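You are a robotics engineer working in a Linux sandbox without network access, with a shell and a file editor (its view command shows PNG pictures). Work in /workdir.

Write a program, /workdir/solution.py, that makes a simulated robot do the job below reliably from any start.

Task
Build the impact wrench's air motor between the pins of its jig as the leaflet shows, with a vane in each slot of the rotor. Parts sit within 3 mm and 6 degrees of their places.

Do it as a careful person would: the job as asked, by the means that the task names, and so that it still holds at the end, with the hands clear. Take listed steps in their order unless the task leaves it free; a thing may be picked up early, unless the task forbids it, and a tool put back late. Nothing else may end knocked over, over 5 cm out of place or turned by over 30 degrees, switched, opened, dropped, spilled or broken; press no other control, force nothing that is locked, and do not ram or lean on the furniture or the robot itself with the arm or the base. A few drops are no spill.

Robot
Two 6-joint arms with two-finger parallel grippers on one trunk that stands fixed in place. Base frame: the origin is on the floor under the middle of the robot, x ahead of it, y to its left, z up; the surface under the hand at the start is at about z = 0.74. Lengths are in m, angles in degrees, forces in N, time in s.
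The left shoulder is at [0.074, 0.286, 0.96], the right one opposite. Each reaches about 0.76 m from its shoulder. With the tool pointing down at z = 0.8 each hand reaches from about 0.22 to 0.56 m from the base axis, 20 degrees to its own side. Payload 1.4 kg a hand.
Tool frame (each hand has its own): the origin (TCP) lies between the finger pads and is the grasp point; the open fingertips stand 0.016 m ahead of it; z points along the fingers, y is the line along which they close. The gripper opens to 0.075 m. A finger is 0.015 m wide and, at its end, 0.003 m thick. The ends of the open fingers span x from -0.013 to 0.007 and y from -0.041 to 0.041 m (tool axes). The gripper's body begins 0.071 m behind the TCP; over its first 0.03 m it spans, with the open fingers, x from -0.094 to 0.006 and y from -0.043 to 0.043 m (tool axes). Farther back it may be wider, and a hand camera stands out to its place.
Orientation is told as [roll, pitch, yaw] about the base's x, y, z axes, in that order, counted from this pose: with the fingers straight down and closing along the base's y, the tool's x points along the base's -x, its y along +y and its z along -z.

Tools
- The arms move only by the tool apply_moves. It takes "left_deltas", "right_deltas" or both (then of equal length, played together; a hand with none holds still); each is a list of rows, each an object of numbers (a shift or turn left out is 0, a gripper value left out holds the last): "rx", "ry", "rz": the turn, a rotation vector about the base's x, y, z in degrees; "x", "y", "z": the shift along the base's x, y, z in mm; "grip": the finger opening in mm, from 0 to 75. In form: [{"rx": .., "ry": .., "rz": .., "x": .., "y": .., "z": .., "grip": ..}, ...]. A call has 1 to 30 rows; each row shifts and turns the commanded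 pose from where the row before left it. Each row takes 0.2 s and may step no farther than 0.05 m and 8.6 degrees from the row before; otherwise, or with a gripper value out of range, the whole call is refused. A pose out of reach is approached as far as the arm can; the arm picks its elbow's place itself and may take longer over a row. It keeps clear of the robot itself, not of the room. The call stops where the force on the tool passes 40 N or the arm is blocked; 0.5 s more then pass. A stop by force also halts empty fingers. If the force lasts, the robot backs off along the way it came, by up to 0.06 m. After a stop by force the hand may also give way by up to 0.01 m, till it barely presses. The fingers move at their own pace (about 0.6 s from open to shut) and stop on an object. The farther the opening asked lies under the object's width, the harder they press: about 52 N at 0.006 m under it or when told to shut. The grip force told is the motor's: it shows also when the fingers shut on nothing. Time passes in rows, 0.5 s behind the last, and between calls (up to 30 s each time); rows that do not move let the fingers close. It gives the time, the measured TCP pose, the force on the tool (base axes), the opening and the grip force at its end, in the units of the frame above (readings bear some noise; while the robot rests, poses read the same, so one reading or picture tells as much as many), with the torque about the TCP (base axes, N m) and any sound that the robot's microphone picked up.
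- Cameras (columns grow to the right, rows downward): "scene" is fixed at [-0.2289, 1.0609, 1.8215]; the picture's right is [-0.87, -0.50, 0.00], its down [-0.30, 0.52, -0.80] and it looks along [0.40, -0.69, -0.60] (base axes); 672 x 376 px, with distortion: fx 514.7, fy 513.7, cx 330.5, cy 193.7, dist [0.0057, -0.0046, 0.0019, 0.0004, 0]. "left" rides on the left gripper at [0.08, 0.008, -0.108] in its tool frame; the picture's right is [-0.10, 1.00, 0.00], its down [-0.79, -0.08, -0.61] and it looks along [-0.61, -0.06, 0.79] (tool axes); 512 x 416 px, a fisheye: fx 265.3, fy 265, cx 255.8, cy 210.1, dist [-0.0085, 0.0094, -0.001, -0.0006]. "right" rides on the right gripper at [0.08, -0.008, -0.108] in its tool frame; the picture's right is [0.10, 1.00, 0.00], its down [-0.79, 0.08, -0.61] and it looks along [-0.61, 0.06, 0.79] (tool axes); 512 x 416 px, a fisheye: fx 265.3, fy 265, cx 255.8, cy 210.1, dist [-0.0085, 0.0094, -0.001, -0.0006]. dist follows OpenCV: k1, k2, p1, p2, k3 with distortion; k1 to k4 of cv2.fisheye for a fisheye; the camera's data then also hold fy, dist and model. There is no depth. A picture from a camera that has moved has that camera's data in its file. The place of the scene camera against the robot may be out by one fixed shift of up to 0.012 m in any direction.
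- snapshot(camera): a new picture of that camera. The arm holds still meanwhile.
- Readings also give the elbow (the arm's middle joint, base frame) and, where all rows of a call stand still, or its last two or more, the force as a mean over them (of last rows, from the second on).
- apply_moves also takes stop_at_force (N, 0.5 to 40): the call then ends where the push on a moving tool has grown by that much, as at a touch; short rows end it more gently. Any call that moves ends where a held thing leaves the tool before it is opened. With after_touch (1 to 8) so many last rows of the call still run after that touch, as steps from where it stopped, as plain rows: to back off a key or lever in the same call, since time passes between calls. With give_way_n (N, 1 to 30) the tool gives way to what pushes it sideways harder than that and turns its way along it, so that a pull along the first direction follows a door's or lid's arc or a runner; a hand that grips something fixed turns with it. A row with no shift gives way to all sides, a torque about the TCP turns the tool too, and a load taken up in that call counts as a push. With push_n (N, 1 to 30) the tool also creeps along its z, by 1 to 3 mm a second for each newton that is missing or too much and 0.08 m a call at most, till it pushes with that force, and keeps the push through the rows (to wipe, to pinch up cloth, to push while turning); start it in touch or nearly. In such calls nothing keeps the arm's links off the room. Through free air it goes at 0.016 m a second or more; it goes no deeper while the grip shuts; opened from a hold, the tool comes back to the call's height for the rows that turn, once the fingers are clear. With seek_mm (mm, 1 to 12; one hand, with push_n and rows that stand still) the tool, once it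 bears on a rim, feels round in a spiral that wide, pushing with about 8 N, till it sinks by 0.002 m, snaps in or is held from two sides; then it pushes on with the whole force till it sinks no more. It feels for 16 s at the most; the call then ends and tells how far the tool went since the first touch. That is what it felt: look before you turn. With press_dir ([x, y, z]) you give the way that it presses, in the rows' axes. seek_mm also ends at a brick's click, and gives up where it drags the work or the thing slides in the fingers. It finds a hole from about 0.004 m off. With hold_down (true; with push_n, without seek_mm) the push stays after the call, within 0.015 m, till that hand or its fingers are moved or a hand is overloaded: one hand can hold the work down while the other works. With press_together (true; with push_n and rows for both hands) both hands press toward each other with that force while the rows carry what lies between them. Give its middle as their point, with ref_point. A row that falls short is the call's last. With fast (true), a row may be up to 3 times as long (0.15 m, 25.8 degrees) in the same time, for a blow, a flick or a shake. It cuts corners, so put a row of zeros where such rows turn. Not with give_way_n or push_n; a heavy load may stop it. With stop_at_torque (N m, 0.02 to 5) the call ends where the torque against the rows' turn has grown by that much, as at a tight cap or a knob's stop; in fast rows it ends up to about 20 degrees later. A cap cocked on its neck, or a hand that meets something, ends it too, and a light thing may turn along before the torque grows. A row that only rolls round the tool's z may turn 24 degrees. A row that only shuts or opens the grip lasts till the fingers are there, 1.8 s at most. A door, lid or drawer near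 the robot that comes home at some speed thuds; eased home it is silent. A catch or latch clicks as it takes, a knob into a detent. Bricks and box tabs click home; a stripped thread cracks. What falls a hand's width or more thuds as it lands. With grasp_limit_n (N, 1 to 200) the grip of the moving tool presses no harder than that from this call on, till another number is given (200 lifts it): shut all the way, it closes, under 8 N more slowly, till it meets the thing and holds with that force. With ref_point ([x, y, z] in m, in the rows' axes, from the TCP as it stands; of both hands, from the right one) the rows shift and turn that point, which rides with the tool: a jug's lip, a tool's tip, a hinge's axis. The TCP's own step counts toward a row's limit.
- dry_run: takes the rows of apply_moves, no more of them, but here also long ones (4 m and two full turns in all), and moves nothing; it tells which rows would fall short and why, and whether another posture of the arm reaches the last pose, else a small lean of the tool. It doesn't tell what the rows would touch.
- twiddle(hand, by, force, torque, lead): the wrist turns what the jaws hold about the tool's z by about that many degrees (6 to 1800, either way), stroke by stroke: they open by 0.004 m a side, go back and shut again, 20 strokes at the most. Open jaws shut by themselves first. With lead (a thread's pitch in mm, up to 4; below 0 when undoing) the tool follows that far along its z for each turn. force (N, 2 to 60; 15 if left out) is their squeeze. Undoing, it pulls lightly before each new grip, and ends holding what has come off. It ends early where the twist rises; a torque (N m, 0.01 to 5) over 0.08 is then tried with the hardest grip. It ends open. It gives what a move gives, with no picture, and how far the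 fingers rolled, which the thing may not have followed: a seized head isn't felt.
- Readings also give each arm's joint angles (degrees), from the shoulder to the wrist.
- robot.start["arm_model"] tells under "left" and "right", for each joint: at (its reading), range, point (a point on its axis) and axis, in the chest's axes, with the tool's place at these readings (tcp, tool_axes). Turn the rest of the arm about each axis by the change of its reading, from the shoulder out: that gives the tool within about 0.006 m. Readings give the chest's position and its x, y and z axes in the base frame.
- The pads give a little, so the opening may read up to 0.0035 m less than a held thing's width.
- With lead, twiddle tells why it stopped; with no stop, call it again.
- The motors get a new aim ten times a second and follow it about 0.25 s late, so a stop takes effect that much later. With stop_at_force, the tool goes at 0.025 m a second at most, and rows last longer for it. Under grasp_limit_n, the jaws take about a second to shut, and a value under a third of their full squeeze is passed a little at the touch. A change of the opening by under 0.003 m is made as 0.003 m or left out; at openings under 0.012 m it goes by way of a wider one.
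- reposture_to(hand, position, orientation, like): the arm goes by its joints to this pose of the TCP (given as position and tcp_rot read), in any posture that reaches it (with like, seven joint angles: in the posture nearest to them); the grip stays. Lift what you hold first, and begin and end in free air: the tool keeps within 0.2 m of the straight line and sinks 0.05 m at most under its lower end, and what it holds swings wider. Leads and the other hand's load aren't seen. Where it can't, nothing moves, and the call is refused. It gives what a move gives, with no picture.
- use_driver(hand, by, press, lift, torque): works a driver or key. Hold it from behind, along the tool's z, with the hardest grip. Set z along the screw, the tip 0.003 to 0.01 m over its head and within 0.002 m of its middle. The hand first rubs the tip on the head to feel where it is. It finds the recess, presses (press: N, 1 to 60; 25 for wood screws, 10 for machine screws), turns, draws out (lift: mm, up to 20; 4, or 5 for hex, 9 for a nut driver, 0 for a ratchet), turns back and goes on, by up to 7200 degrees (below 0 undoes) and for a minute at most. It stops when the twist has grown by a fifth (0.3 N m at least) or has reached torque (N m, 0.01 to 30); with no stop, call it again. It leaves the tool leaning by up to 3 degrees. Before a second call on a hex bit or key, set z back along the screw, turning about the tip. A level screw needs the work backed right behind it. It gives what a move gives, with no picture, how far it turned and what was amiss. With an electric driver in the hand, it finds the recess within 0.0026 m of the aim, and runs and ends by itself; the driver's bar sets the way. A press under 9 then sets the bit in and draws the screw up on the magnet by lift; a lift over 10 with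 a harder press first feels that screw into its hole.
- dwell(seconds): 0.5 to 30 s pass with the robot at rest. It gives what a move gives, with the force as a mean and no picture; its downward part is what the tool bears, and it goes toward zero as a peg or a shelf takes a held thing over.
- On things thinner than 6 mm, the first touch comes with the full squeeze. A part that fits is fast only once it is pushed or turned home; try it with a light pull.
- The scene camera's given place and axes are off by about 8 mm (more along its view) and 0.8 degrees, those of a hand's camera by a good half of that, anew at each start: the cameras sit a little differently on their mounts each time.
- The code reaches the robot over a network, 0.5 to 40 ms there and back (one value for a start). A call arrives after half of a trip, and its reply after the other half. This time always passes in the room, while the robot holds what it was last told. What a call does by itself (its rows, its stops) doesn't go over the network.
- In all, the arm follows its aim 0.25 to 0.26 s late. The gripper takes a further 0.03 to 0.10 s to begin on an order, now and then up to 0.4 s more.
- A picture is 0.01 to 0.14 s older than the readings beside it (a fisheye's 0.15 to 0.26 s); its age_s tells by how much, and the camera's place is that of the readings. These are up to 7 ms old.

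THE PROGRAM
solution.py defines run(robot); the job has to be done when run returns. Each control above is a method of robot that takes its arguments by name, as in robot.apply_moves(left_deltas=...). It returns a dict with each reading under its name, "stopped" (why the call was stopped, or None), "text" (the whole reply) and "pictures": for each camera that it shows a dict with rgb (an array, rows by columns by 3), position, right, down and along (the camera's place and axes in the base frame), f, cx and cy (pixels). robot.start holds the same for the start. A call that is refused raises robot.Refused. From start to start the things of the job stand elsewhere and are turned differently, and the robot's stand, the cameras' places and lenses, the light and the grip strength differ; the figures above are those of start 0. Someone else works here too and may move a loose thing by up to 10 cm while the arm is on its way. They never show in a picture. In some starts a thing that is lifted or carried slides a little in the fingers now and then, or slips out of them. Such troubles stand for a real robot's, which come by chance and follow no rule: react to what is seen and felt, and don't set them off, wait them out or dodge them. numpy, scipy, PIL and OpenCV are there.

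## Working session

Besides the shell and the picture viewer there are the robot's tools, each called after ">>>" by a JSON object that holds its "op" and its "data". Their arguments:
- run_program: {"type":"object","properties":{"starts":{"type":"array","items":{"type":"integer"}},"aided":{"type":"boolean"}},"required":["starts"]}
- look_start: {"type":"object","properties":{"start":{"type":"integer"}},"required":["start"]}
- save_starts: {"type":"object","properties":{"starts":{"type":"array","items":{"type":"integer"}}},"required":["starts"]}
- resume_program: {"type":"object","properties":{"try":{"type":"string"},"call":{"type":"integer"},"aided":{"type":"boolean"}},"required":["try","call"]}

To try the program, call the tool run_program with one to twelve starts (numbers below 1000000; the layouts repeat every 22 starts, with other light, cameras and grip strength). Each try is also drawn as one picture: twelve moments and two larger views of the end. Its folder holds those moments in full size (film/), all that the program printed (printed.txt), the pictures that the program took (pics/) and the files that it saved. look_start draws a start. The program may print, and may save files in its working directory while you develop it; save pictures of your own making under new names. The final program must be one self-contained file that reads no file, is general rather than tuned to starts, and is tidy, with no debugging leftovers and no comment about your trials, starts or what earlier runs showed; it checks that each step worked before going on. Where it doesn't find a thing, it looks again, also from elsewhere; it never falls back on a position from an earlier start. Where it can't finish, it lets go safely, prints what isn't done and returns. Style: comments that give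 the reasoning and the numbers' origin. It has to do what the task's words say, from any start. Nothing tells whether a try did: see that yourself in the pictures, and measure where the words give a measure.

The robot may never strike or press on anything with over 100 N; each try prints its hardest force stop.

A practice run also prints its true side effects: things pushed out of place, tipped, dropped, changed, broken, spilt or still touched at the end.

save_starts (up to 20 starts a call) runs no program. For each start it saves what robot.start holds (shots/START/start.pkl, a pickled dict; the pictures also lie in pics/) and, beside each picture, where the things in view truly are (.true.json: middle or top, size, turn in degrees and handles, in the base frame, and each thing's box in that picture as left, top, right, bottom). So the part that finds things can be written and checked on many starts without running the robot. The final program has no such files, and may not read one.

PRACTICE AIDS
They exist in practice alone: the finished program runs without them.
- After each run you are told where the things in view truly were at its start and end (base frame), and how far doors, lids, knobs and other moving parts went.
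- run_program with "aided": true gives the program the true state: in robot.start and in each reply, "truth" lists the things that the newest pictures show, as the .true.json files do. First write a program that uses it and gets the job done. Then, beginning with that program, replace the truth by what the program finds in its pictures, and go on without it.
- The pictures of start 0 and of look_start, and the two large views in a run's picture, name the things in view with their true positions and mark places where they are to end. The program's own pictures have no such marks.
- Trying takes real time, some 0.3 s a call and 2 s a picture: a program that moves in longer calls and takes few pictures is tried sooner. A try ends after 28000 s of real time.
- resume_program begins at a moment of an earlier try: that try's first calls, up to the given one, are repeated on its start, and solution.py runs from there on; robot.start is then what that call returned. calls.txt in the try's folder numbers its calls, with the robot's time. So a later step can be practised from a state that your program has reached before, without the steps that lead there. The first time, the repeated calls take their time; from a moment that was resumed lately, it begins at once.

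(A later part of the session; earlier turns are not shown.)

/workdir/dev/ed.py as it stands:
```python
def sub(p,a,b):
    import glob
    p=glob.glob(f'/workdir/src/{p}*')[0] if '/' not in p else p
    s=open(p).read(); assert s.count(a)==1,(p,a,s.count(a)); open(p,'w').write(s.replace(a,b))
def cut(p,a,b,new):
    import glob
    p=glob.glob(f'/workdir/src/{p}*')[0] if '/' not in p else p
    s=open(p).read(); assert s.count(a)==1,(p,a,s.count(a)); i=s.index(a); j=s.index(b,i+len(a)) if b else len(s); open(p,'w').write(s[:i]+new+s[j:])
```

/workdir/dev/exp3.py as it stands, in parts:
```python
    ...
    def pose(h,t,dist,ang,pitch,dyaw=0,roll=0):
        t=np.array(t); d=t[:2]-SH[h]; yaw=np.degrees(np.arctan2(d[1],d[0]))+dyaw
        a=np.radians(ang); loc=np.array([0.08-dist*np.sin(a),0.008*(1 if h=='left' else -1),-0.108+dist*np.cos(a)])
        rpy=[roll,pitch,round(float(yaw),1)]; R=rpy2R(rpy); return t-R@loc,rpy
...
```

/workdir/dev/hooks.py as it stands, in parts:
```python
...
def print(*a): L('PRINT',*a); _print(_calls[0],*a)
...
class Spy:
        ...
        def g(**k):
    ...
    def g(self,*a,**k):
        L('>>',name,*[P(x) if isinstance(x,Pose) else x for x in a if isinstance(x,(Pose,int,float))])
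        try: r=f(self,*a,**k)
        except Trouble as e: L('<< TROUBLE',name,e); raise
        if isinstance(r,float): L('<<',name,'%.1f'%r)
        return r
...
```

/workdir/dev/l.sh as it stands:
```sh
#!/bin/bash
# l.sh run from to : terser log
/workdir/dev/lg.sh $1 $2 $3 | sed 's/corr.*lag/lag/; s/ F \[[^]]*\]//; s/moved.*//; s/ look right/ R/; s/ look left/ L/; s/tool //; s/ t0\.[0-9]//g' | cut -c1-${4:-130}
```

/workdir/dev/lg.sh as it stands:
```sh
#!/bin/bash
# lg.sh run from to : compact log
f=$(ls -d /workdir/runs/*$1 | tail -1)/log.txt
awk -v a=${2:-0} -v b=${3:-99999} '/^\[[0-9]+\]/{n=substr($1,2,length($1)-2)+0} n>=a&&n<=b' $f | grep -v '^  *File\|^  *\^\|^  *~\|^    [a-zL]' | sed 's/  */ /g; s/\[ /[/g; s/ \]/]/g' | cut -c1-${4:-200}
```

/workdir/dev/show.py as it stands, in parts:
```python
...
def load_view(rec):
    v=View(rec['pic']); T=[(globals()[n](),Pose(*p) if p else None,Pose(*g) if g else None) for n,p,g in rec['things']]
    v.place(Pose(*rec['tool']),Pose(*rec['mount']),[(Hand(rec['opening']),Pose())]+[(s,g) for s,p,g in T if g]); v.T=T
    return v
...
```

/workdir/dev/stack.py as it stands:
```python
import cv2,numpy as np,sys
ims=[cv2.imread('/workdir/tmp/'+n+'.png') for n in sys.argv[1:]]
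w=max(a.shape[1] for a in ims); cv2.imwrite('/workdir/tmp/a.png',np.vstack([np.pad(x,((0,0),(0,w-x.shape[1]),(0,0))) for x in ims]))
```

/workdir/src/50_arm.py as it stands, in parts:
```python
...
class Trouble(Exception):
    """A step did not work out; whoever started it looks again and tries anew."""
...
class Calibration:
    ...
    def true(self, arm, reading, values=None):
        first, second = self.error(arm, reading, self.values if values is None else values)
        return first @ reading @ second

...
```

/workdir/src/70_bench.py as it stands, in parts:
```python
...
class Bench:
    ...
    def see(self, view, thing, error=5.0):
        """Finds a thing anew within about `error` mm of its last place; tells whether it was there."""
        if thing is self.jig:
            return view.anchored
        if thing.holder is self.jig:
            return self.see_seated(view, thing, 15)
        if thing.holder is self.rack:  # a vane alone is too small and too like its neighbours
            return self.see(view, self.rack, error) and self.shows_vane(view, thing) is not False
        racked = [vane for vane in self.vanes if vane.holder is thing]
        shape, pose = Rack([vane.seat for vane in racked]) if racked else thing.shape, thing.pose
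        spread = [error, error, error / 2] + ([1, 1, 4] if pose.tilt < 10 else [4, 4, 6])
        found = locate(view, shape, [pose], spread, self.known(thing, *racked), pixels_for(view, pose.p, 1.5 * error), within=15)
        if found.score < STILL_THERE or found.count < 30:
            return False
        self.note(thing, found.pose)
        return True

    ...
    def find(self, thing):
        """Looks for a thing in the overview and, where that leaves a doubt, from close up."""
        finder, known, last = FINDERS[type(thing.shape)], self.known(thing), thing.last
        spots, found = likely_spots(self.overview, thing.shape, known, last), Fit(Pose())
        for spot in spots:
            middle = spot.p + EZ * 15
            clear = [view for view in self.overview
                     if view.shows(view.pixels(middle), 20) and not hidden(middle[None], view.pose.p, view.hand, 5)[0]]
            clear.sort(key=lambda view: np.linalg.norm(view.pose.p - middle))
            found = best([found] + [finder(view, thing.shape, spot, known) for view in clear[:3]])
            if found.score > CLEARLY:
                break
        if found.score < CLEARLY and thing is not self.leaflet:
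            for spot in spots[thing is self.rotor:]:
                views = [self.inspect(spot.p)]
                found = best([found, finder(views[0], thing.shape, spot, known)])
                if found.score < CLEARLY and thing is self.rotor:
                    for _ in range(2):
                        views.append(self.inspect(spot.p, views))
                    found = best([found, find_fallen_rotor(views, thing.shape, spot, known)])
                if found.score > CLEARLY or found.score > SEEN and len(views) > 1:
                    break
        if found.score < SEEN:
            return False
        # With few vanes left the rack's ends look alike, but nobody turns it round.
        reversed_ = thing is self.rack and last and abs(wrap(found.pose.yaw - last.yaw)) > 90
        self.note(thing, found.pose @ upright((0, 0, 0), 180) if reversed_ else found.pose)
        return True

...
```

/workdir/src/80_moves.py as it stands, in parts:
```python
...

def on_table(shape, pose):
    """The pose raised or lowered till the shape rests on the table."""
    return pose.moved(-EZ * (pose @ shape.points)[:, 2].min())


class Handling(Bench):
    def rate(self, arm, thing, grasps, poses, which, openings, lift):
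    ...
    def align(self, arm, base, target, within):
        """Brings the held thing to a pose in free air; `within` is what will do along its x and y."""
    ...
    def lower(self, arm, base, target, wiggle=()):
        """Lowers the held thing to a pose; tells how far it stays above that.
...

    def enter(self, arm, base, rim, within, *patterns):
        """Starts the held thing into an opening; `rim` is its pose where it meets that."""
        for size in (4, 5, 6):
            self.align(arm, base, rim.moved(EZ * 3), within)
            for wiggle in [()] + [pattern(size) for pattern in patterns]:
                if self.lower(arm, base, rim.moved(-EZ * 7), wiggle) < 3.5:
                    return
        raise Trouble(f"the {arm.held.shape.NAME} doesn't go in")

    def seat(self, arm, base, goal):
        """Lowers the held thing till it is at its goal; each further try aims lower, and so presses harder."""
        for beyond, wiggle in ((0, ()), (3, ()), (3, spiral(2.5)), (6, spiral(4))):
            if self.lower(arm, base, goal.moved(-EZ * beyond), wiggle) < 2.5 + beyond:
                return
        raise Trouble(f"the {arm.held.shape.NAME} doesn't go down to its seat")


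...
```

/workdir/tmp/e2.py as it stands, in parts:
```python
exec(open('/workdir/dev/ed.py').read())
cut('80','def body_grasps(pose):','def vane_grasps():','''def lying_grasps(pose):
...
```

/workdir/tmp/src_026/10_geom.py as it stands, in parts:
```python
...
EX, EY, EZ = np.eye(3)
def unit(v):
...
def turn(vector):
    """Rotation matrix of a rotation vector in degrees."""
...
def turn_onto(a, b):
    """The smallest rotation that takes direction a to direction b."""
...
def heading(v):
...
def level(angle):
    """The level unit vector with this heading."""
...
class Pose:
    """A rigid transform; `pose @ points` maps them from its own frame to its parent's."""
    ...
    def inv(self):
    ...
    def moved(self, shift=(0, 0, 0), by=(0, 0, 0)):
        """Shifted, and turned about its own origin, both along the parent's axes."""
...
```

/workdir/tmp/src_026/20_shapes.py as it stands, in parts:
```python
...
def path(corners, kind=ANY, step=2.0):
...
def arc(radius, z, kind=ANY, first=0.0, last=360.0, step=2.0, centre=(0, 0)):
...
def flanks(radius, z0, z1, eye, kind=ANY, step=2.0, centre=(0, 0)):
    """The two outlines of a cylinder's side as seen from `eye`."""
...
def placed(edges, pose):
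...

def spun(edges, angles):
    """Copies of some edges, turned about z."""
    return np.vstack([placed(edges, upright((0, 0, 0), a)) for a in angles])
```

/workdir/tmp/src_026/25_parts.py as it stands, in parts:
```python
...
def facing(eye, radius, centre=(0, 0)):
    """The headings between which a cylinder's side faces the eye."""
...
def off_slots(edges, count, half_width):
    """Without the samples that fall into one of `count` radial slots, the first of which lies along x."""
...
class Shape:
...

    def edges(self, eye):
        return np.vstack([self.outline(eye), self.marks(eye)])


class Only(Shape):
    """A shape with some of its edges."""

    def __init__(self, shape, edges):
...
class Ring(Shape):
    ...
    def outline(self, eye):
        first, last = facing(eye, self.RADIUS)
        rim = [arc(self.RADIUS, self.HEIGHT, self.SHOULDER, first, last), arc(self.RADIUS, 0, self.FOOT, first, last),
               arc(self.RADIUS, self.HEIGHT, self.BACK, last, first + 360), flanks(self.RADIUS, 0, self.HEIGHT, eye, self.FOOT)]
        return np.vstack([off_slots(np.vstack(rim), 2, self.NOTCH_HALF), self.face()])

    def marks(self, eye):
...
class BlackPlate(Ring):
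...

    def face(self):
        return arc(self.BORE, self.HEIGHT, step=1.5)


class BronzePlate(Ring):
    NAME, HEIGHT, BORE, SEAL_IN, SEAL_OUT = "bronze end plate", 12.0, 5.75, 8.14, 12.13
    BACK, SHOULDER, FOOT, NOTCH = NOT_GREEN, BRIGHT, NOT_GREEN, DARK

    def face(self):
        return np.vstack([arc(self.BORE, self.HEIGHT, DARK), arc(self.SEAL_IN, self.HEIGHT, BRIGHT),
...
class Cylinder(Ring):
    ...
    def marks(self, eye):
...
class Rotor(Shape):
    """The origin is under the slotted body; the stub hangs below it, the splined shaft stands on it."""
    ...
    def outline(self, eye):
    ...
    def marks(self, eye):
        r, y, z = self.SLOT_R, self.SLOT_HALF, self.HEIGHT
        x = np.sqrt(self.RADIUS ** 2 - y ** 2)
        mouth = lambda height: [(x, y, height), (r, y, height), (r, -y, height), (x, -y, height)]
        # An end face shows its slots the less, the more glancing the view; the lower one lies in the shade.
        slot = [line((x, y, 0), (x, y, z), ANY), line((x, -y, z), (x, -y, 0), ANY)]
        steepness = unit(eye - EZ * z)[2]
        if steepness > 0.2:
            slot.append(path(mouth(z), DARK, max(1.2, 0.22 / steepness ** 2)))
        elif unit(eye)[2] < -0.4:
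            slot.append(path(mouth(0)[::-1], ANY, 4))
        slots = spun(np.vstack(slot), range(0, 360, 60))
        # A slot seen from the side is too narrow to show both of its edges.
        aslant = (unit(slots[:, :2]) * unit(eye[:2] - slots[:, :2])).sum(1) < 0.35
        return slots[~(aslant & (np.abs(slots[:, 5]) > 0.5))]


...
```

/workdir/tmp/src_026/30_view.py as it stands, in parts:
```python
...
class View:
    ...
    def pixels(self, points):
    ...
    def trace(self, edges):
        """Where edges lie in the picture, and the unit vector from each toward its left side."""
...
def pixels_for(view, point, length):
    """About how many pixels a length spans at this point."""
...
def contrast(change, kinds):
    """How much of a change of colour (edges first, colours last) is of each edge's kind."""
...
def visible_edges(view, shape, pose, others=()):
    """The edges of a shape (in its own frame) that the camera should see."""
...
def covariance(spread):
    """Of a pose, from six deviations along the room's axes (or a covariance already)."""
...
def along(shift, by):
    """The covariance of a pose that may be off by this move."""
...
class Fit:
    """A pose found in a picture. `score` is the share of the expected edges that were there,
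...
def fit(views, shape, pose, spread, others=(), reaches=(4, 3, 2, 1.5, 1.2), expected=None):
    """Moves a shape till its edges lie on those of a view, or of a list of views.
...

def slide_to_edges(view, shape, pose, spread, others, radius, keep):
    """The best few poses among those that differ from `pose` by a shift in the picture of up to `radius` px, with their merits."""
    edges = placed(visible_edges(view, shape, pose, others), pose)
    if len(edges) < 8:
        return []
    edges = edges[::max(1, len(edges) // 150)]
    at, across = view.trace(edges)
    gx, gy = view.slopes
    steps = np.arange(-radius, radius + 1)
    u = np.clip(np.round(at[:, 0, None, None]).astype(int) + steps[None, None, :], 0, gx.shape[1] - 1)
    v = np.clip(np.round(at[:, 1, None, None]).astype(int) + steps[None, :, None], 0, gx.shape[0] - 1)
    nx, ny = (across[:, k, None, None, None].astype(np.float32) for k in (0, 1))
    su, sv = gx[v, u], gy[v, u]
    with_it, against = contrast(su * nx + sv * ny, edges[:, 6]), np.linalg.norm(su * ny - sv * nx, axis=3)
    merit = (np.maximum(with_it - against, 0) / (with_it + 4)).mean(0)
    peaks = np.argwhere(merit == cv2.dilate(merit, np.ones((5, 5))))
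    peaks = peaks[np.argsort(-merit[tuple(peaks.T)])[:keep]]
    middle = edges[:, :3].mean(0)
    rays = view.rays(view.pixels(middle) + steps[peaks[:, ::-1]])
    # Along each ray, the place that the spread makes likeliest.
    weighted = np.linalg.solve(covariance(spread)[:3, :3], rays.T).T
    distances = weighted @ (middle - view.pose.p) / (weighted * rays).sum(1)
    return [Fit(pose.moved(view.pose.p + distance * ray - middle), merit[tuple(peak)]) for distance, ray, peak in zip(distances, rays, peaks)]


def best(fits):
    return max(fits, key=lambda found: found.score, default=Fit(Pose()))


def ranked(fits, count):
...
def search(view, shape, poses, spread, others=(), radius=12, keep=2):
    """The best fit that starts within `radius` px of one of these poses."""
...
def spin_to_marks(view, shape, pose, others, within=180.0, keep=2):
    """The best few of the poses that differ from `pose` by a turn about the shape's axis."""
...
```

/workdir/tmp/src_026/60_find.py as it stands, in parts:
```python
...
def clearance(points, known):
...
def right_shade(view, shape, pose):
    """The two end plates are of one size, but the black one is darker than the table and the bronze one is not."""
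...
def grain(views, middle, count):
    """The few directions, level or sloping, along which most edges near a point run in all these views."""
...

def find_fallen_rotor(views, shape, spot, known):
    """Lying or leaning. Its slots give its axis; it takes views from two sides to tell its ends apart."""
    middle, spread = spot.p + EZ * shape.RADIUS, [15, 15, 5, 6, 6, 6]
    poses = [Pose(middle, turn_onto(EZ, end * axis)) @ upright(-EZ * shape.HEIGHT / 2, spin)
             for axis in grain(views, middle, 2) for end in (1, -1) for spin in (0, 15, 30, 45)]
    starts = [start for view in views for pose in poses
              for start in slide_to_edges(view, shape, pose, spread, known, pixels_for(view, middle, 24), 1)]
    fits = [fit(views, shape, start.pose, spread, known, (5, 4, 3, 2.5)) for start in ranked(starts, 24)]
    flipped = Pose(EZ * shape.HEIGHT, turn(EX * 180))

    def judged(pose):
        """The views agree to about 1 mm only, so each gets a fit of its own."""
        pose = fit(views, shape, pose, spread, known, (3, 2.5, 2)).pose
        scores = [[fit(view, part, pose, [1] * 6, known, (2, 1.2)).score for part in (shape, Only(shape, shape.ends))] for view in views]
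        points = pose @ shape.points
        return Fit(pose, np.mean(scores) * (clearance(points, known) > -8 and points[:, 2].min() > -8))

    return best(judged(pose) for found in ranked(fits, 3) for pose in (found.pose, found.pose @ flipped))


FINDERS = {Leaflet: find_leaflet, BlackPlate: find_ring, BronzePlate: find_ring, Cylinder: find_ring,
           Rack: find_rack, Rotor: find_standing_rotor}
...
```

View /workdir/tmp/a.png

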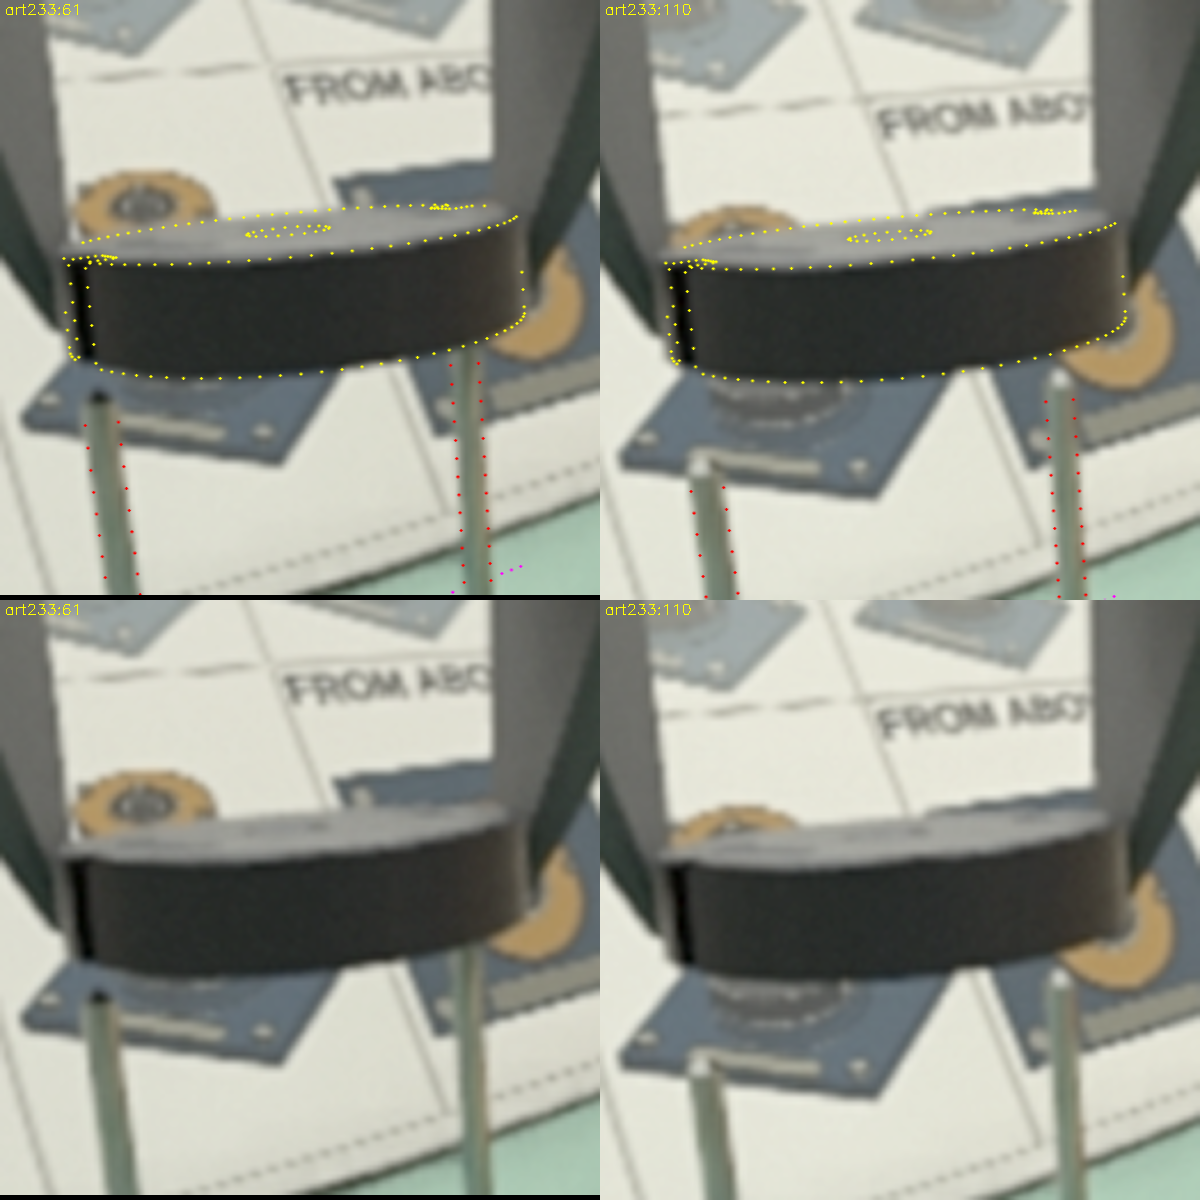

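```bash
cd /workdir && cat > tmp/b2.py <<'EOF'
__name__='x'
exec(open('/workdir/dev/show.py').read())
import re
num=lambda s:[float(x) for x in re.findall(r'-?\d+\.?\d*',s)]
data=[]
for d in sorted(sum((glob.glob(f'/workdir/runs/{p}*/') for p in ('026','028')),[])):
    if not os.path.exists(d+'views.pkl'): continue
    V=pickle.load(open(d+'views.pkl','rb')); name=None; inseat=False; held=None
    for l in open(d+'log.txt').read().split('\n'):
        m=re.search(r'plan (\w+).* set yaw (\S+) lean (\S+) goal',l)
        if m: name,yaw,lean=m[1],float(m[2]),float(m[3]); inseat=False; held=None
        if '  grip ' in l: n=int(num(l)[0])
        if '>> seat' in l: inseat=True; held=None
        if inseat and 'held' in l and held is None: held=num(l.split('held')[1])
        if '>> let_go' in l and inseat and name in('black','cylinder','bronze') and held:
            data.append((name,lean,yaw,np.r_[held[:2],0],V[n],d[-4:-1])); inseat=False
pickle.dump(data,open('/workdir/tmp/ringdata.pkl','wb')); print(len(data))
EOF
python tmp/b2.py; cat > tmp/b3.py <<'EOF'
__name__='x'
exec(open('/workdir/dev/show.py').read())
data=pickle.load(open('/workdir/tmp/ringdata.pkl','rb'))
def groups(s,eye):
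    first,last=facing(eye,s.RADIUS); o=lambda e:off_slots(e,2,s.NOTCH_HALF)
    return dict(top=o(arc(s.RADIUS,s.HEIGHT,s.SHOULDER,first,last)),foot=o(arc(s.RADIUS,0,s.FOOT,first,last)),back=o(arc(s.RADIUS,s.HEIGHT,s.BACK,last,first+360)),flank=flanks(s.RADIUS,0,s.HEIGHT,eye,s.FOOT),face=s.face(),marks=s.marks(eye))
out={}
for name,lean,yaw,off,rec,run in data:
    if name=='cylinder': continue
    v=load_view(rec); s,g=[(s,g) for s,p,g in v.T if g][0]; v.hand=v.hand[:1]; pose=v.tool@g; true=pose.moved(-off); known=[(a,p) for a,p,gg in v.T if p and not gg]
    R=v.tool.R; B=np.kron(np.eye(2),R); sp=B@(covariance([3,.4,3,.5,4,.5])+along(np.zeros(3),4*g.R[:,2]))@B.T
    row=[np.degrees(np.arcsin(unit(pose.inv()@v.pose.p-EZ*s.HEIGHT)[2]))]
    for drop in ((),('flank',),('face',),('back',),('foot',),('top',),('marks',),('flank','face','back')):
        sh=Only(s,lambda eye:np.vstack([e for k,e in groups(s,eye).items() if k not in drop])); p=pose
        for _ in range(3): p=fit(v,sh,p,sp,known).pose
        row.append((p.p-true.p)@level(yaw))
    out.setdefault((name,lean),[]).append(row)
print('steep | all flank face back foot top marks ffb')
for k in sorted(out): print(k,len(out[k]),np.mean(out[k],0).round(1),np.std(out[k],0).round(1)[1:] if len(out[k])>2 else '')
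EOF
python tmp/b3.py
```

```text
54
steep | all flank face back foot top marks ffb
('black', 10.0) 1 [45.1  0.9  1.   0.9  1.   0.5  0.5  0.8  1.2] 
('black', 30.0) 13 [25.3  0.3  0.3  0.3  0.2  1.9  0.3  0.3  0.3] [0.6 0.6 0.6 0.7 0.8 0.5 0.6 0.8]
('black', 35.0) 2 [18.2  1.   1.1  1.   0.8  1.3  0.4  0.9  1.1] 
('black', 45.0) 1 [8.4 3.  3.  3.4 3.5 5.3 2.5 2.7 3.6] 
('black', 50.0) 2 [5.  3.1 2.8 3.  3.1 4.  3.4 3.1 2.7] 
('bronze', 15.0) 4 [38.9 -0.9 -0.9 -0.4 -1.  -1.4 -0.4 -1.2 -0.8] [0.2 0.1 0.8 0.4 0.3 0.4 0.2 0.4]
('bronze', 20.0) 6 [34.8 -0.2 -0.2 -0.  -0.2 -0.3 -0.5 -0.3  0.1] [0.4 0.4 1.  0.4 0.7 0.4 0.3 1. ]
('bronze', 30.0) 3 [24.7  0.4  0.5  0.9  0.3  0.5 -0.7  0.4  1.3] [0.4 0.4 0.5 0.4 0.5 0.6 0.5 0.1]
('bronze', 40.0) 1 [13.1  1.4  1.4  2.1  1.4  1.2  2.3  1.3  2.1] 
('bronze', 45.0) 2 [8.1 0.5 0.5 0.5 0.5 1.2 0.9 0.2 0.3] 
```

```bash
cd /workdir && dev/l.sh 028_start230 170 420 150 | grep -v "grip 0\|>> lower\|>> align\|find \(rack\|bronze\|leaflet\)" | sed 's/open [0-9.]* //; s/lag.*\]//' | cut -c1-140 | head -70
```

```text
[172] R A [19.5 -165.7 89.5]  
[172] see rotor True 0.78/260 [22.6 -166.6 18.7] y20.4 
[175] R A [17.6 -165.7 81.3]  
[175] see rotor True 0.75/243 [22.4 -166.5 18.7] y20.6 
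[177] STOP/SOUND apply_moves stopped in row 7 (right hand): the held thing left the tool; the commanded pose is now the measured one []
[177] PRINT the rotor has slipped from the fingers; looking again
[177] STEP ['rotor'] 8 doubt
[182] R A [0.5 1.1 116.8]  
[182] see_seated rotor False 0.17/177 [3.9 -2.6 28.7] y10.5 
[185] R A [-0.1 1.2 116.2]  
[185] see_seated rotor False 0.26/75 [5.4 -0.1 28.3] y0.0 
[216] R A [68.4 -133.9 115.8]  
[219] R A [68. -129.6 118.1]  
[222] R - [68. -129.9 117.8]  
[226] L - [22.9 335.6 118.9]  
[229] L - [23. 333.4 117.1]  
[232] L - [23. 334.5 115.5]  
[235] L - [50.8 334.6 116.1]  
[238] L - [50.6 333.7 116.7]  
[241] L - [51. 335.2 116.7]  
[244] L A [-144.5 339.7 120.2]  
[247] L - [-139.2 338.4 117.]  
[250] L - [-139.2 338.2 117.2]  
[250] find rotor False cpu 89
[250] PRINT the rotor is not to be found; looking again
[250] STEP ['rotor'] 8 doubt
[256] R A [1.2 0.4 120.]  
[256] see_seated rotor False 0.19/188 [4.8 -2.8 28.8] y18.3 
[259] R A [-0.1 1.8 118.7]  
[259] see_seated rotor False 0.23/79 [5.2 -0.3 28.3] y0.0 
[288] R A [69. -130.2 120.1]  
[291] R A [71.5 -126.4 119.3]  
[294] R - [70.3 -128.4 118.4]  
[298] L - [23.7 331.2 119.]  
[301] L - [22.7 330.1 116.2]  
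[304] L - [22.5 330.9 116.4]  
[307] L - [50.3 334.3 115.3]  
[310] L - [51. 334.1 116.6]  
[313] L - [50.5 334.1 116.1]  
[316] L A [-145.9 335.1 120.8]  
[319] L - [-138.8 333.3 117.]  
[322] L - [-138.8 334.4 116.9]  
[322] find rotor False cpu 140
[322] PRINT the rotor is not to be found; looking again
[322] STEP ['rotor'] 8 doubt
[328] R A [2. 1.2 121.2]  
[328] see_seated rotor False 0.19/187 [3.6 1.6 28.6] y25.7 
[331] R A [-0.1 1.9 117.7]  
[331] see_seated rotor False 0.27/63 [1.4 -2.9 28.3] y0.0 
[360] R A [69. -131.9 120.1]  
[363] R A [71.1 -129.2 119.5]  
[366] R - [70. -129.8 117.9]  
[366] find rotor True [42.5 -130.5 9.6] y-15.1 cpu 167
[366] STEP ['rotor'] 8 
[366] plan rotor right merit 59 pick yaw -15 lean 16 set yaw 30 lean 15 goal [0. 0. 28.] y30.0 5.6s
[366] >> close_on
[370] R A [36.9 -128.9 103.2]  
[370] see rotor False 0.21/241 [36.4 -127.5 4.] y1.3 
[370] << TROUBLE close_on the rotor is not where it was
[370] PRINT the rotor is not where it was; looking again
[370] STEP ['rotor'] 8 doubt
[375] R A [-0.6 0.9 119.5]  
[375] see_seated rotor False 0.18/175 [3.1 -3.5 28.5] y10.8 
[378] R A [-0.2 1.7 118.6]  
[378] see_seated rotor False 0.30/81 [4.5 -1.3 28.3] y-15.1 
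[408] R A [68.2 -131.9 118.3]  
[411] R A [68.3 -129.2 119.5]  
[414] R - [68.2 -129.8 119.6]  
[414] find rotor True [48.9 -151.7 18.3] y2.5 t93.7 cpu 195
[414] STEP ['rotor'] 8 
```

View /workdir/runs/028_start230/film.png

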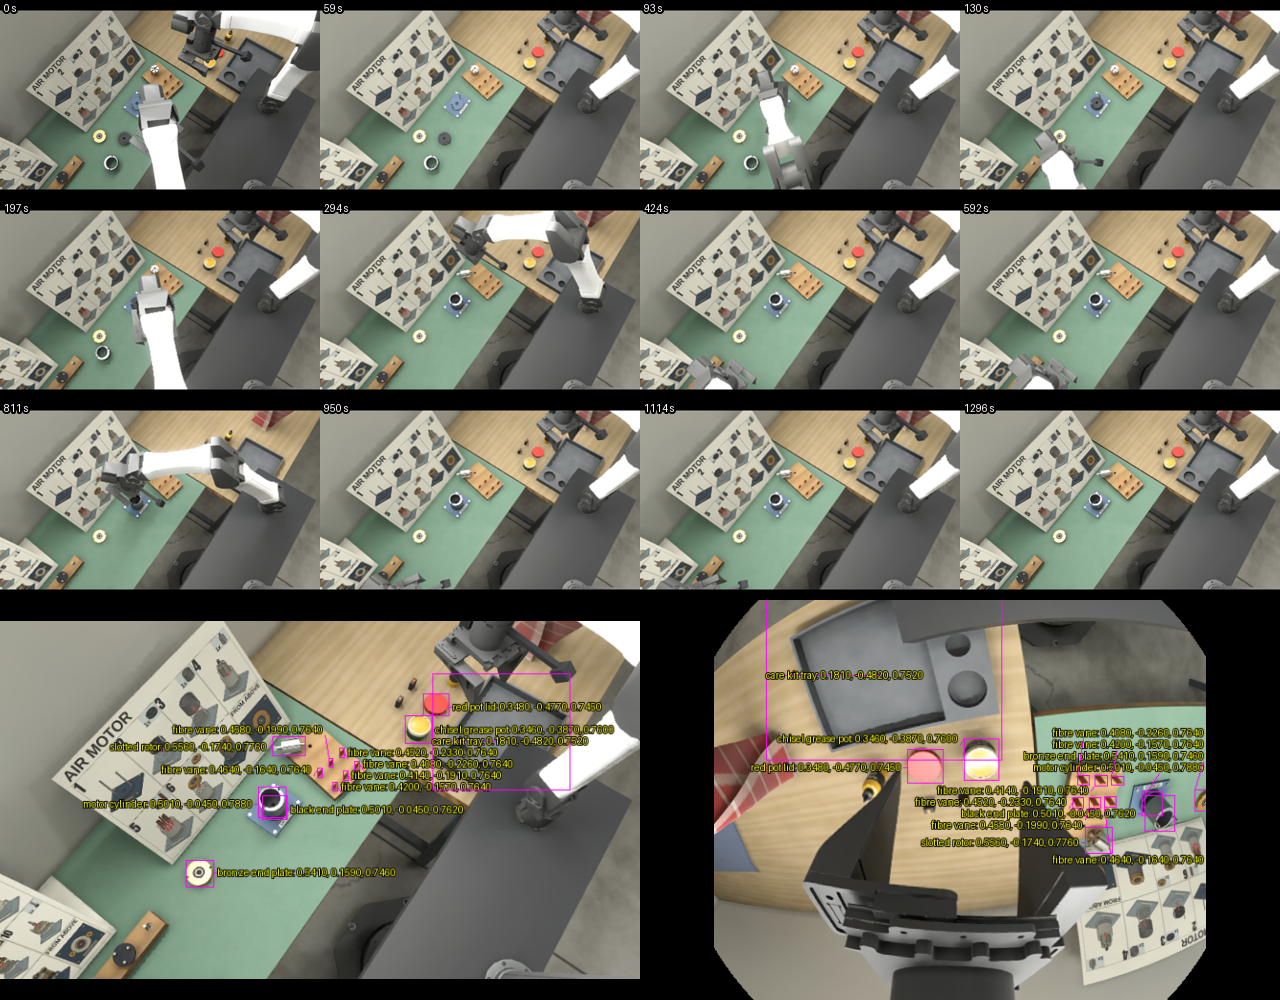

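```bash
cd /workdir && python dev/show.py 028_start230 3 400 216,219,222 - nomarks && cp tmp/a.png tmp/b.png; dev/l.sh 028_start227 155 460 150 | grep -v "grip 0\|>> lower\|>> align\|find \(rack\|bronze\|leaflet\)\|see_seated\| [LR] [A-] \[-\?[0-3]\.[0-9]* " | sed 's/open [0-9.]* //' | cut -c1-140 | head -60
```

```text
[156] L A [-119.4 29.1 25.3] lag [0.4 -0.2 1.4] 
[156] see rotor True 0.55/180 [-136.8 -27.6 16.5] y115.8 t90.0 
[159] STOP/SOUND apply_moves stopped in row 16 (left hand): the held thing left the tool; the commanded pose is now the measured one ['heard
[159] PRINT the rotor has slipped from the fingers; looking again
[159] STEP ['rotor'] 8 doubt
[200] L A [42.1 178. 119.] lag [-0.3 0.1 -0.5] 
[203] L A [-83. -10.7 118.] lag [-0.3 -0.1 1.2] 
[207] R A [-78.2 -13.5 118.9] lag [1.4 -2.1 -0.4] 
[211] L A [-83.9 -9.2 117.2] lag [-2.7 0.1 -0.2] 
[211] find rotor True [-85.1 -21. 17.5] y-50.1 t90.3 cpu 65
[211] STEP ['rotor'] 8 
[211] plan rotor left merit 39 pick yaw 71 lean -35 set yaw -9 lean 55 goal [0. 0. 28.] y-130.0 0.1s
[211] >> close_on
[215] L A [-66.4 34.5 56.1] lag [-0.1 -0.6 0.7] 
[215] see rotor True 0.53/201 [-85.5 -22.2 11.2] y-49.3 t93.2 
[218] L A [-65.8 33.5 26.8] lag [-0.3 0.1 -0.] 
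[218] see rotor True 0.52/179 [-85.6 -23.3 15.8] y-46.1 t96.4 
[221] L A [-64.2 34.2 29.1] lag [0.9 -0.5 9.8] 
[221] see rotor True 0.53/179 [-86. -23.9 15.] y-45.2 t96.6 
[221] << TROUBLE close_on the hand doesn't get to the rotor
[221] PRINT the hand doesn't get to the rotor; looking again
[221] STEP ['rotor'] 8 doubt
[261] L A [-81. -9.7 116.6] lag [-0.1 0.5 -1.1] 
[265] R A [-78.7 -13.9 118.3] lag [0.7 -2.4 -1.] 
[269] L A [-82.3 -7.7 118.] lag [-1.9 1.5 0.1] 
[269] find rotor True [-84.7 -21.2 17.5] y10.9 t90.3 cpu 84
[269] STEP ['rotor'] 8 
[269] plan rotor left merit 39 pick yaw 71 lean -35 set yaw -10 lean 55 goal [0. 0. 28.] y-70.0 0.1s
[269] >> close_on
[273] L A [-66.4 34.2 55.4] lag [-1.3 -0.8 0.5] 
[273] see rotor True 0.59/200 [-84.7 -22.5 7.9] y11.9 t92.9 
[276] L A [-65.1 33.2 25.] lag [-0.2 0.4 0.4] 
[276] see rotor True 0.47/197 [-86.5 -23.8 8.3] y15.3 t96.5 
[279] L A [-59.7 33. 29.] lag [6.5 -1.7 16.2] 
[279] see rotor True 0.48/200 [-88.1 -24.7 7.4] y19.0 t94.7 
[279] << TROUBLE close_on the hand doesn't get to the rotor
[279] PRINT the hand doesn't get to the rotor; looking again
[279] STEP ['rotor'] 8 doubt
[319] L A [-81.9 -10.5 118.2] lag [-0.7 -0.4 1.] 
[323] R A [-79.2 -10.2 120.] lag [1. 0.7 1.5] 
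[327] L A [-78.2 -8.9 119.2] lag [2.1 0.3 1.2] 
[327] find rotor True [-84.8 -21.1 17.4] y-49.0 t90.4 cpu 110
[327] STEP ['rotor'] 8 
[327] plan rotor left merit 39 pick yaw 71 lean -35 set yaw -10 lean 55 goal [0. 0. 28.] y-130.0 0.2s
[327] >> close_on
[331] L A [-65.3 34.7 55.1] lag [0.3 0.5 -0.] 
[331] see rotor True 0.58/201 [-84.9 -22.6 8.7] y-48.1 t93.5 
[334] L A [-65.5 33. 26.] lag [0.3 0.7 1.1] 
[334] see rotor True 0.50/199 [-85.6 -24. 8.8] y-45.4 t96.5 
[337] L A [-63.6 33.2 30.4] lag [1.8 -0.4 17.6] 
[337] see rotor True 0.40/200 [-87.6 -25.7 6.4] y-43.0 t94.9 
[337] << TROUBLE close_on the hand doesn't get to the rotor
[337] PRINT the hand doesn't get to the rotor; looking again
[337] STEP ['rotor'] 8 doubt
[377] L A [-82.1 -9.6 118.6] lag [-1.2 0.6 1.2] 
[381] R A [-77.4 -11.8 118.7] lag [3.1 -1.2 -0.2] 
[385] L A [-81.5 -7.6 118.2] lag [-1.2 1.9 -0.3] 
[385] find rotor True [-84.8 -21.9 17.6] y-48.5 t90.7 cpu 142
[385] STEP ['rotor'] 8 
[385] plan rotor left merit 35 pick yaw 72 lean -31 set yaw -10 lean 60 goal [0. 0. 28.] y-130.0 0.2s
```

```bash
cd /workdir && python dev/show.py 028_start227 3 400 215,218,221 Rotor && python dev/stack.py b a
```

```text
(no output)
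```

View /workdir/tmp/a.png

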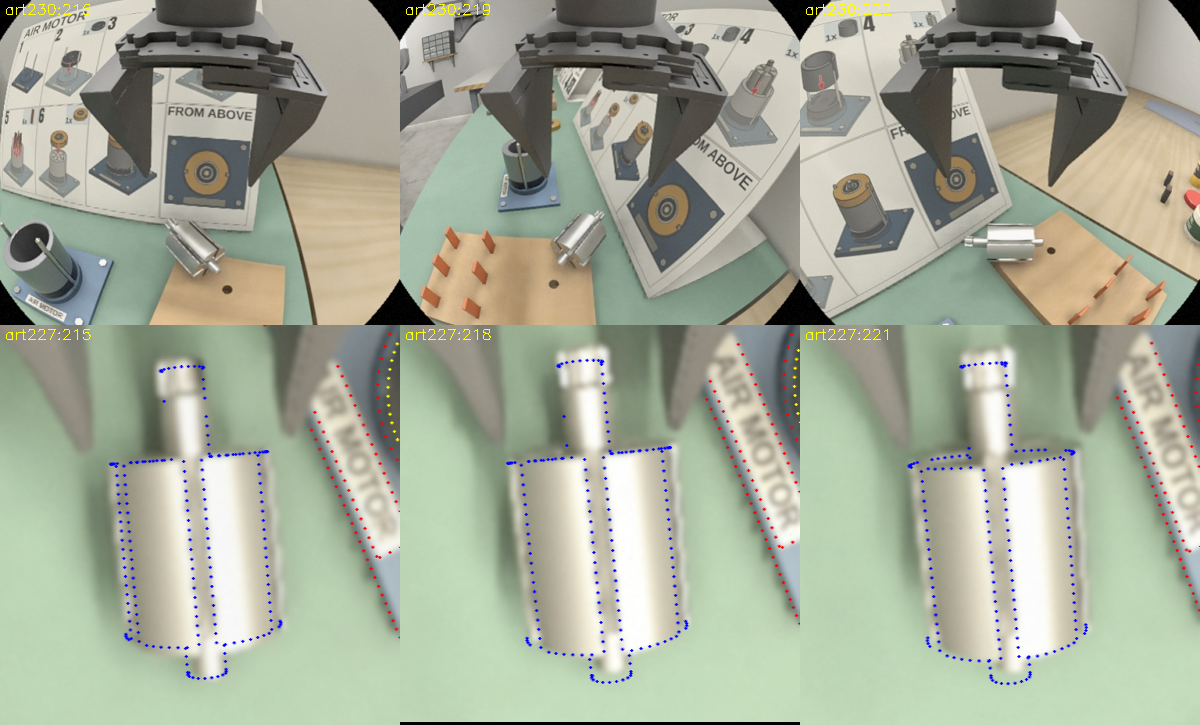

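```bash
cd /workdir && cat > tmp/e3.py <<'EOF'
exec(open('/workdir/dev/ed.py').read())
# glancing views of the plates
sub('25','''        return np.vstack([off_slots(np.vstack(rim), 2, self.NOTCH_HALF), self.face()])
''','''        rim = off_slots(np.vstack(rim), 2, self.NOTCH_HALF)
        return np.vstack([rim, self.face()]) if self.steepness(eye) > 0.17 else rim  # a glancing view shows no details of the top
''')
sub('25','''    def edges(self, eye):
        return np.vstack([self.outline(eye), self.marks(eye)])
''','''    def edges(self, eye):
        return np.vstack([self.outline(eye), self.marks(eye)])

    def steepness(self, eye):
        """The sine of the angle at which the eye looks down on the top."""
        return unit(eye - EZ * self.HEIGHT)[2]
''')
sub('25','steepness = unit(eye - EZ * z)[2]','steepness = self.steepness(eye)')
sub('25','''    def face(self):
        return arc(self.BORE, self.HEIGHT, step=1.5)
''','''    def face(self):
        return arc(self.BORE, self.HEIGHT, step=1.5)

    def edges(self, eye):
        """At a glancing view it mirrors its surroundings all along its outline, and looks 2 % smaller."""
        edges, middle = super().edges(eye), EZ * self.HEIGHT / 2
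        edges[:, :3] = middle + (edges[:, :3] - middle) * np.interp(self.steepness(eye), [0.14, 0.38], [0.98, 1])
        return edges
''')
sub('80','''def on_table(shape, pose):
    """The pose raised or lowered till the shape rests on the table."""
    return pose.moved(-EZ * (pose @ shape.points)[:, 2].min())


''','')
cut('30','def slide_to_edges(','def best(fits):','''def edge_merits(view, shape, pose, others, radius):
    """How well a shape's edges match when they are shifted in the picture by up to `radius` px (rows, columns), and their middle."""
    edges = placed(visible_edges(view, shape, pose, others), pose)
    if len(edges) < 8:
        return np.zeros((1, 1), np.float32), pose.p
    edges = edges[::max(1, len(edges) // 150)]
    at, across = view.trace(edges)
    gx, gy = view.slopes
    steps = np.arange(-radius, radius + 1)
    u = np.clip(np.round(at[:, 0, None, None]).astype(int) + steps[None, None, :], 0, gx.shape[1] - 1)
    v = np.clip(np.round(at[:, 1, None, None]).astype(int) + steps[None, :, None], 0, gx.shape[0] - 1)
    nx, ny = (across[:, k, None, None, None].astype(np.float32) for k in (0, 1))
    su, sv = gx[v, u], gy[v, u]
    with_it, against = contrast(su * nx + sv * ny, edges[:, 6]), np.linalg.norm(su * ny - sv * nx, axis=3)
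    return (np.maximum(with_it - against, 0) / (with_it + 4)).mean(0), edges[:, :3].mean(0)


def slide_to_edges(view, shape, pose, spread, others, radius, keep):
    """The best few poses among those that differ from `pose` by a shift in the picture, with their merits."""
    merit, middle = edge_merits(view, shape, pose, others, radius)
    peaks = np.argwhere(merit == cv2.dilate(merit, np.ones((5, 5))))
    peaks = peaks[np.argsort(-merit[tuple(peaks.T)])[:keep]]
    rays = view.rays(view.pixels(middle) + peaks[:, ::-1] - len(merit) // 2)
    # Along each ray, the place that the spread makes likeliest.
    weighted = np.linalg.solve(covariance(spread)[:3, :3], rays.T).T
    distances = weighted @ (middle - view.pose.p) / (weighted * rays).sum(1)
    return [Fit(pose.moved(view.pose.p + distance * ray - middle), merit[tuple(peak)]) for distance, ray, peak in zip(distances, rays, peaks)]


def slide_in_views(views, shape, pose):
    """The pose shifted, by up to 24 mm sideways and 12 mm in height, to where its edges match best in all these views."""
    steps = np.arange(-24, 25, 1.5)
    shifts, total = np.stack(np.meshgrid(steps, steps, steps[8:-8]), -1).reshape(-1, 3), 0
    for view in views:
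        merit, middle = edge_merits(view, shape, pose, (), pixels_for(view, pose.p, 28))
        at = np.round(view.pixels(middle + shifts) - view.pixels(middle)).astype(int) + len(merit) // 2
        # The views agree to about 1 mm only.
        merit = np.pad(cv2.dilate(merit, np.ones((3, 3))), 1)
        total = total + merit[tuple(np.clip(at + 1, 0, len(merit) - 1).T[::-1])]
    return Fit(pose.moved(shifts[total.argmax()]), total.max() / len(views))


''')
sub('20','''def spun(edges, angles):''','''def on_table(shape, pose):
    """The pose raised or lowered till the shape rests on the table."""
    return pose.moved(-EZ * (pose @ shape.points)[:, 2].min())


def spun(edges, angles):''')
cut('60','def find_fallen_rotor(','FINDERS =','''def resting_poses(views, shape, point):
    """The poses in which a thing may have come to rest around a point of the table, or of something on it."""
    if isinstance(shape, Rotor):
        axes = [end * axis for axis in grain(views, point + EZ * shape.RADIUS, 2) for end in (1, -1)]
        turns = [turn_onto(EZ, axis) @ turn(EZ * spin) for axis in axes + [EZ] for spin in (0, 15, 30, 45)]
    elif isinstance(shape, Vane):
        turns = [turn(EZ * way) @ turn(EX * tilt) for way in range(0, 360, 12) for tilt in (90, 70) if way < 180 or tilt < 90]
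    else:
        tilts = (15, 30, 90 if isinstance(shape, Cylinder) else 45)
        turns = [np.eye(3)] + [turn(tilt * level(way)) for tilt in tilts for way in np.arange(0, 360, 900 / tilt)]
    return [on_table(shape, Pose(point, R) @ Pose(-EZ * shape.HEIGHT / 2)).moved(EZ * point[2]) for R in turns]


def find_fallen(views, shape, spot, known):
    """A thing that may lie or lean any way, also on another one. That takes views from several sides."""
    heights = np.arange(0, 90, 2.0)
    around = spot.p * [1, 1, 0] + heights[:, None] * EZ
    top = heights[np.min([other.gap(pose.inv() @ around) for other, pose in known], axis=0) < 20].max(initial=0) - 18
    rough, spread = Only(shape, shape.outline) if isinstance(shape, Ring) else shape, [15, 15, 8, 8, 8, 8]
    starts = [slide_in_views(views, rough, pose) for height in np.arange(0, max(top, 0) + 12, 20)
              for pose in resting_poses(views, shape, spot.p * [1, 1, 0] + EZ * height)]
    fits = ranked([fit(views, rough, start.pose, spread, known, (5, 4, 3, 2.5)) for start in ranked(starts, 16)], 4)
    poses = [found.pose for found in fits]
    if isinstance(shape, Ring):
        poses = [turned for pose in poses[:2] for view in views for turned in spin_to_marks(view, shape, pose, known, keep=1)]
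    elif isinstance(shape, Rotor):
        poses += [pose @ Pose(EZ * shape.HEIGHT, turn(EX * 180)) for pose in poses]

    def judged(pose):
        """Each view gets a fit of its own. Only the rotor's ends tell which way round it lies, so they count extra."""
        pose = fit(views, shape, pose, spread, known, (3, 2.5, 2)).pose
        parts = [shape] + ([Only(shape, shape.ends)] if isinstance(shape, Rotor) else [])
        fits = [[fit(view, part, pose, [1] * 6, known, (2, 1.2)) for view in views] for part in parts]
        score = np.mean([sum(one.score * one.count for one in some) / (sum(one.count for one in some) + 8) for some in fits])
        points = pose @ shape.points
        gap = min(clearance(points, known), points[:, 2].min())
        return Fit(pose, score * (-8 < gap < 8 and right_shade(views[0], shape, pose)))

    return best(judged(pose) for pose in poses)


''')
sub('70','find_fallen_rotor(','find_fallen(')
sub('70','''        spread = [error, error, error / 2] + ([1, 1, 4] if pose.tilt < 10 else [4, 4, 6])
''','''        spread = [error, error, error / 2, 1, 1, 4]
        if pose.tilt > 10:  # one picture doesn't tell how far off a fallen thing is, nor how it slopes along the line of sight
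            sight = unit(pose @ (EZ * shape.HEIGHT / 2) - view.pose.p)
            spread = covariance([error] * 3 + [0.1] * 3) - along(0.9999 * error * sight, np.zeros(3))
            spread += along(np.zeros(3), 5 * sight) + along(np.zeros(3), 5 * pose.R[:, 2])
''')
cut('80','    def enter(self','    def seat(self','''    def enter(self, arm, base, rim, within, *patterns):
        """Starts the held thing into an opening; `rim` is its pose where it meets that.
        Pictures tell least about the distance from the camera, so later tries aim a little nearer and farther."""
        for size, farther in ((4, 0), (5, -1.5), (6, 1.5)):
            sight = unit((base.pose @ rim.p - arm.goal @ arm.mount.p) * [1, 1, 0])
            aim = rim.moved(farther * sight @ base.pose.R)
            self.align(arm, base, aim.moved(EZ * 3), within)
            for wiggle in [()] + [pattern(size) for pattern in patterns]:
                if self.lower(arm, base, aim.moved(-EZ * 7), wiggle) < 3.5:
                    return
        raise Trouble(f"the {arm.held.shape.NAME} doesn't go in")

''')
EOF
python tmp/e3.py && cat > tmp/f1.py <<'EOF'
__name__='x'
exec(open('/workdir/dev/show.py').read())
import time
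def views_of(run,ns):
    V=pickle.load(open(glob.glob(f'/workdir/runs/*{run}/views.pkl')[-1],'rb')); return [load_view(V[n]) for n in ns]
for run,ns,spot in (('028_start230',(216,219,222),(68,-131)),('028_start230',(288,291,294),(70,-128)),('028_start230',(360,363,366),(70,-130)),('028_start227',(203,207,211),(-82,-11)),('028_start230',(226,229,232),(23,334))):
    vs=views_of(run,ns); known=[(s,p) for s,p,g in vs[0].T if p and not g and not isinstance(s,Rotor)]
    t=time.process_time(); f=find_fallen(vs,Rotor(),Pose((*spot,0)),known); print(run,ns,'%.2f'%f.score,f.pose@(EZ*20),'tilt %.0f head %.0f'%(f.pose.tilt,heading(f.pose.R[:,2])),'%.1fs'%(time.process_time()-t))
EOF
python tmp/f1.py; python tmp/b3.py >/dev/null; sed -i 's/for drop in (()/for drop in ((None,),) or (()/; s/sh=Only(s,lambda eye:np.vstack(\[e for k,e in groups(s,eye).items() if k not in drop\]))/sh=s/' tmp/b3.py; python tmp/b3.py
```

```text
028_start230 (216, 219, 222) 0.51 [  53.06 -133.39   33.87] tilt 90 head 45 23.0s
028_start230 (288, 291, 294) 0.47 [  52.25 -132.52   35.33] tilt 90 head 45 20.2s
028_start230 (360, 363, 366) 0.47 [  52.23 -134.34   36.05] tilt 91 head 46 19.4s
028_start227 (203, 207, 211) 0.49 [-78.63  -2.04  17.35] tilt 90 head 71 10.9s
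028_start230 (226, 229, 232) 0.30 [ 33.45 359.08  17.76] tilt 94 head -88 10.2s
steep | all flank face back foot top marks ffb
('black', 10.0) 1 [45.1  0.9] 
('black', 30.0) 13 [25.3  0.3] [0.6]
('black', 35.0) 2 [18.2  0.2] 
('black', 45.0) 1 [8.4 1.1] 
('black', 50.0) 2 [ 5.  -0.4] 
('bronze', 15.0) 4 [38.9 -0.9] [0.2]
('bronze', 20.0) 6 [34.8 -0.2] [0.4]
('bronze', 30.0) 3 [24.7  0.4] [0.4]
('bronze', 40.0) 1 [13.1  1.4] 
('bronze', 45.0) 2 [8.1 0.5] 
```

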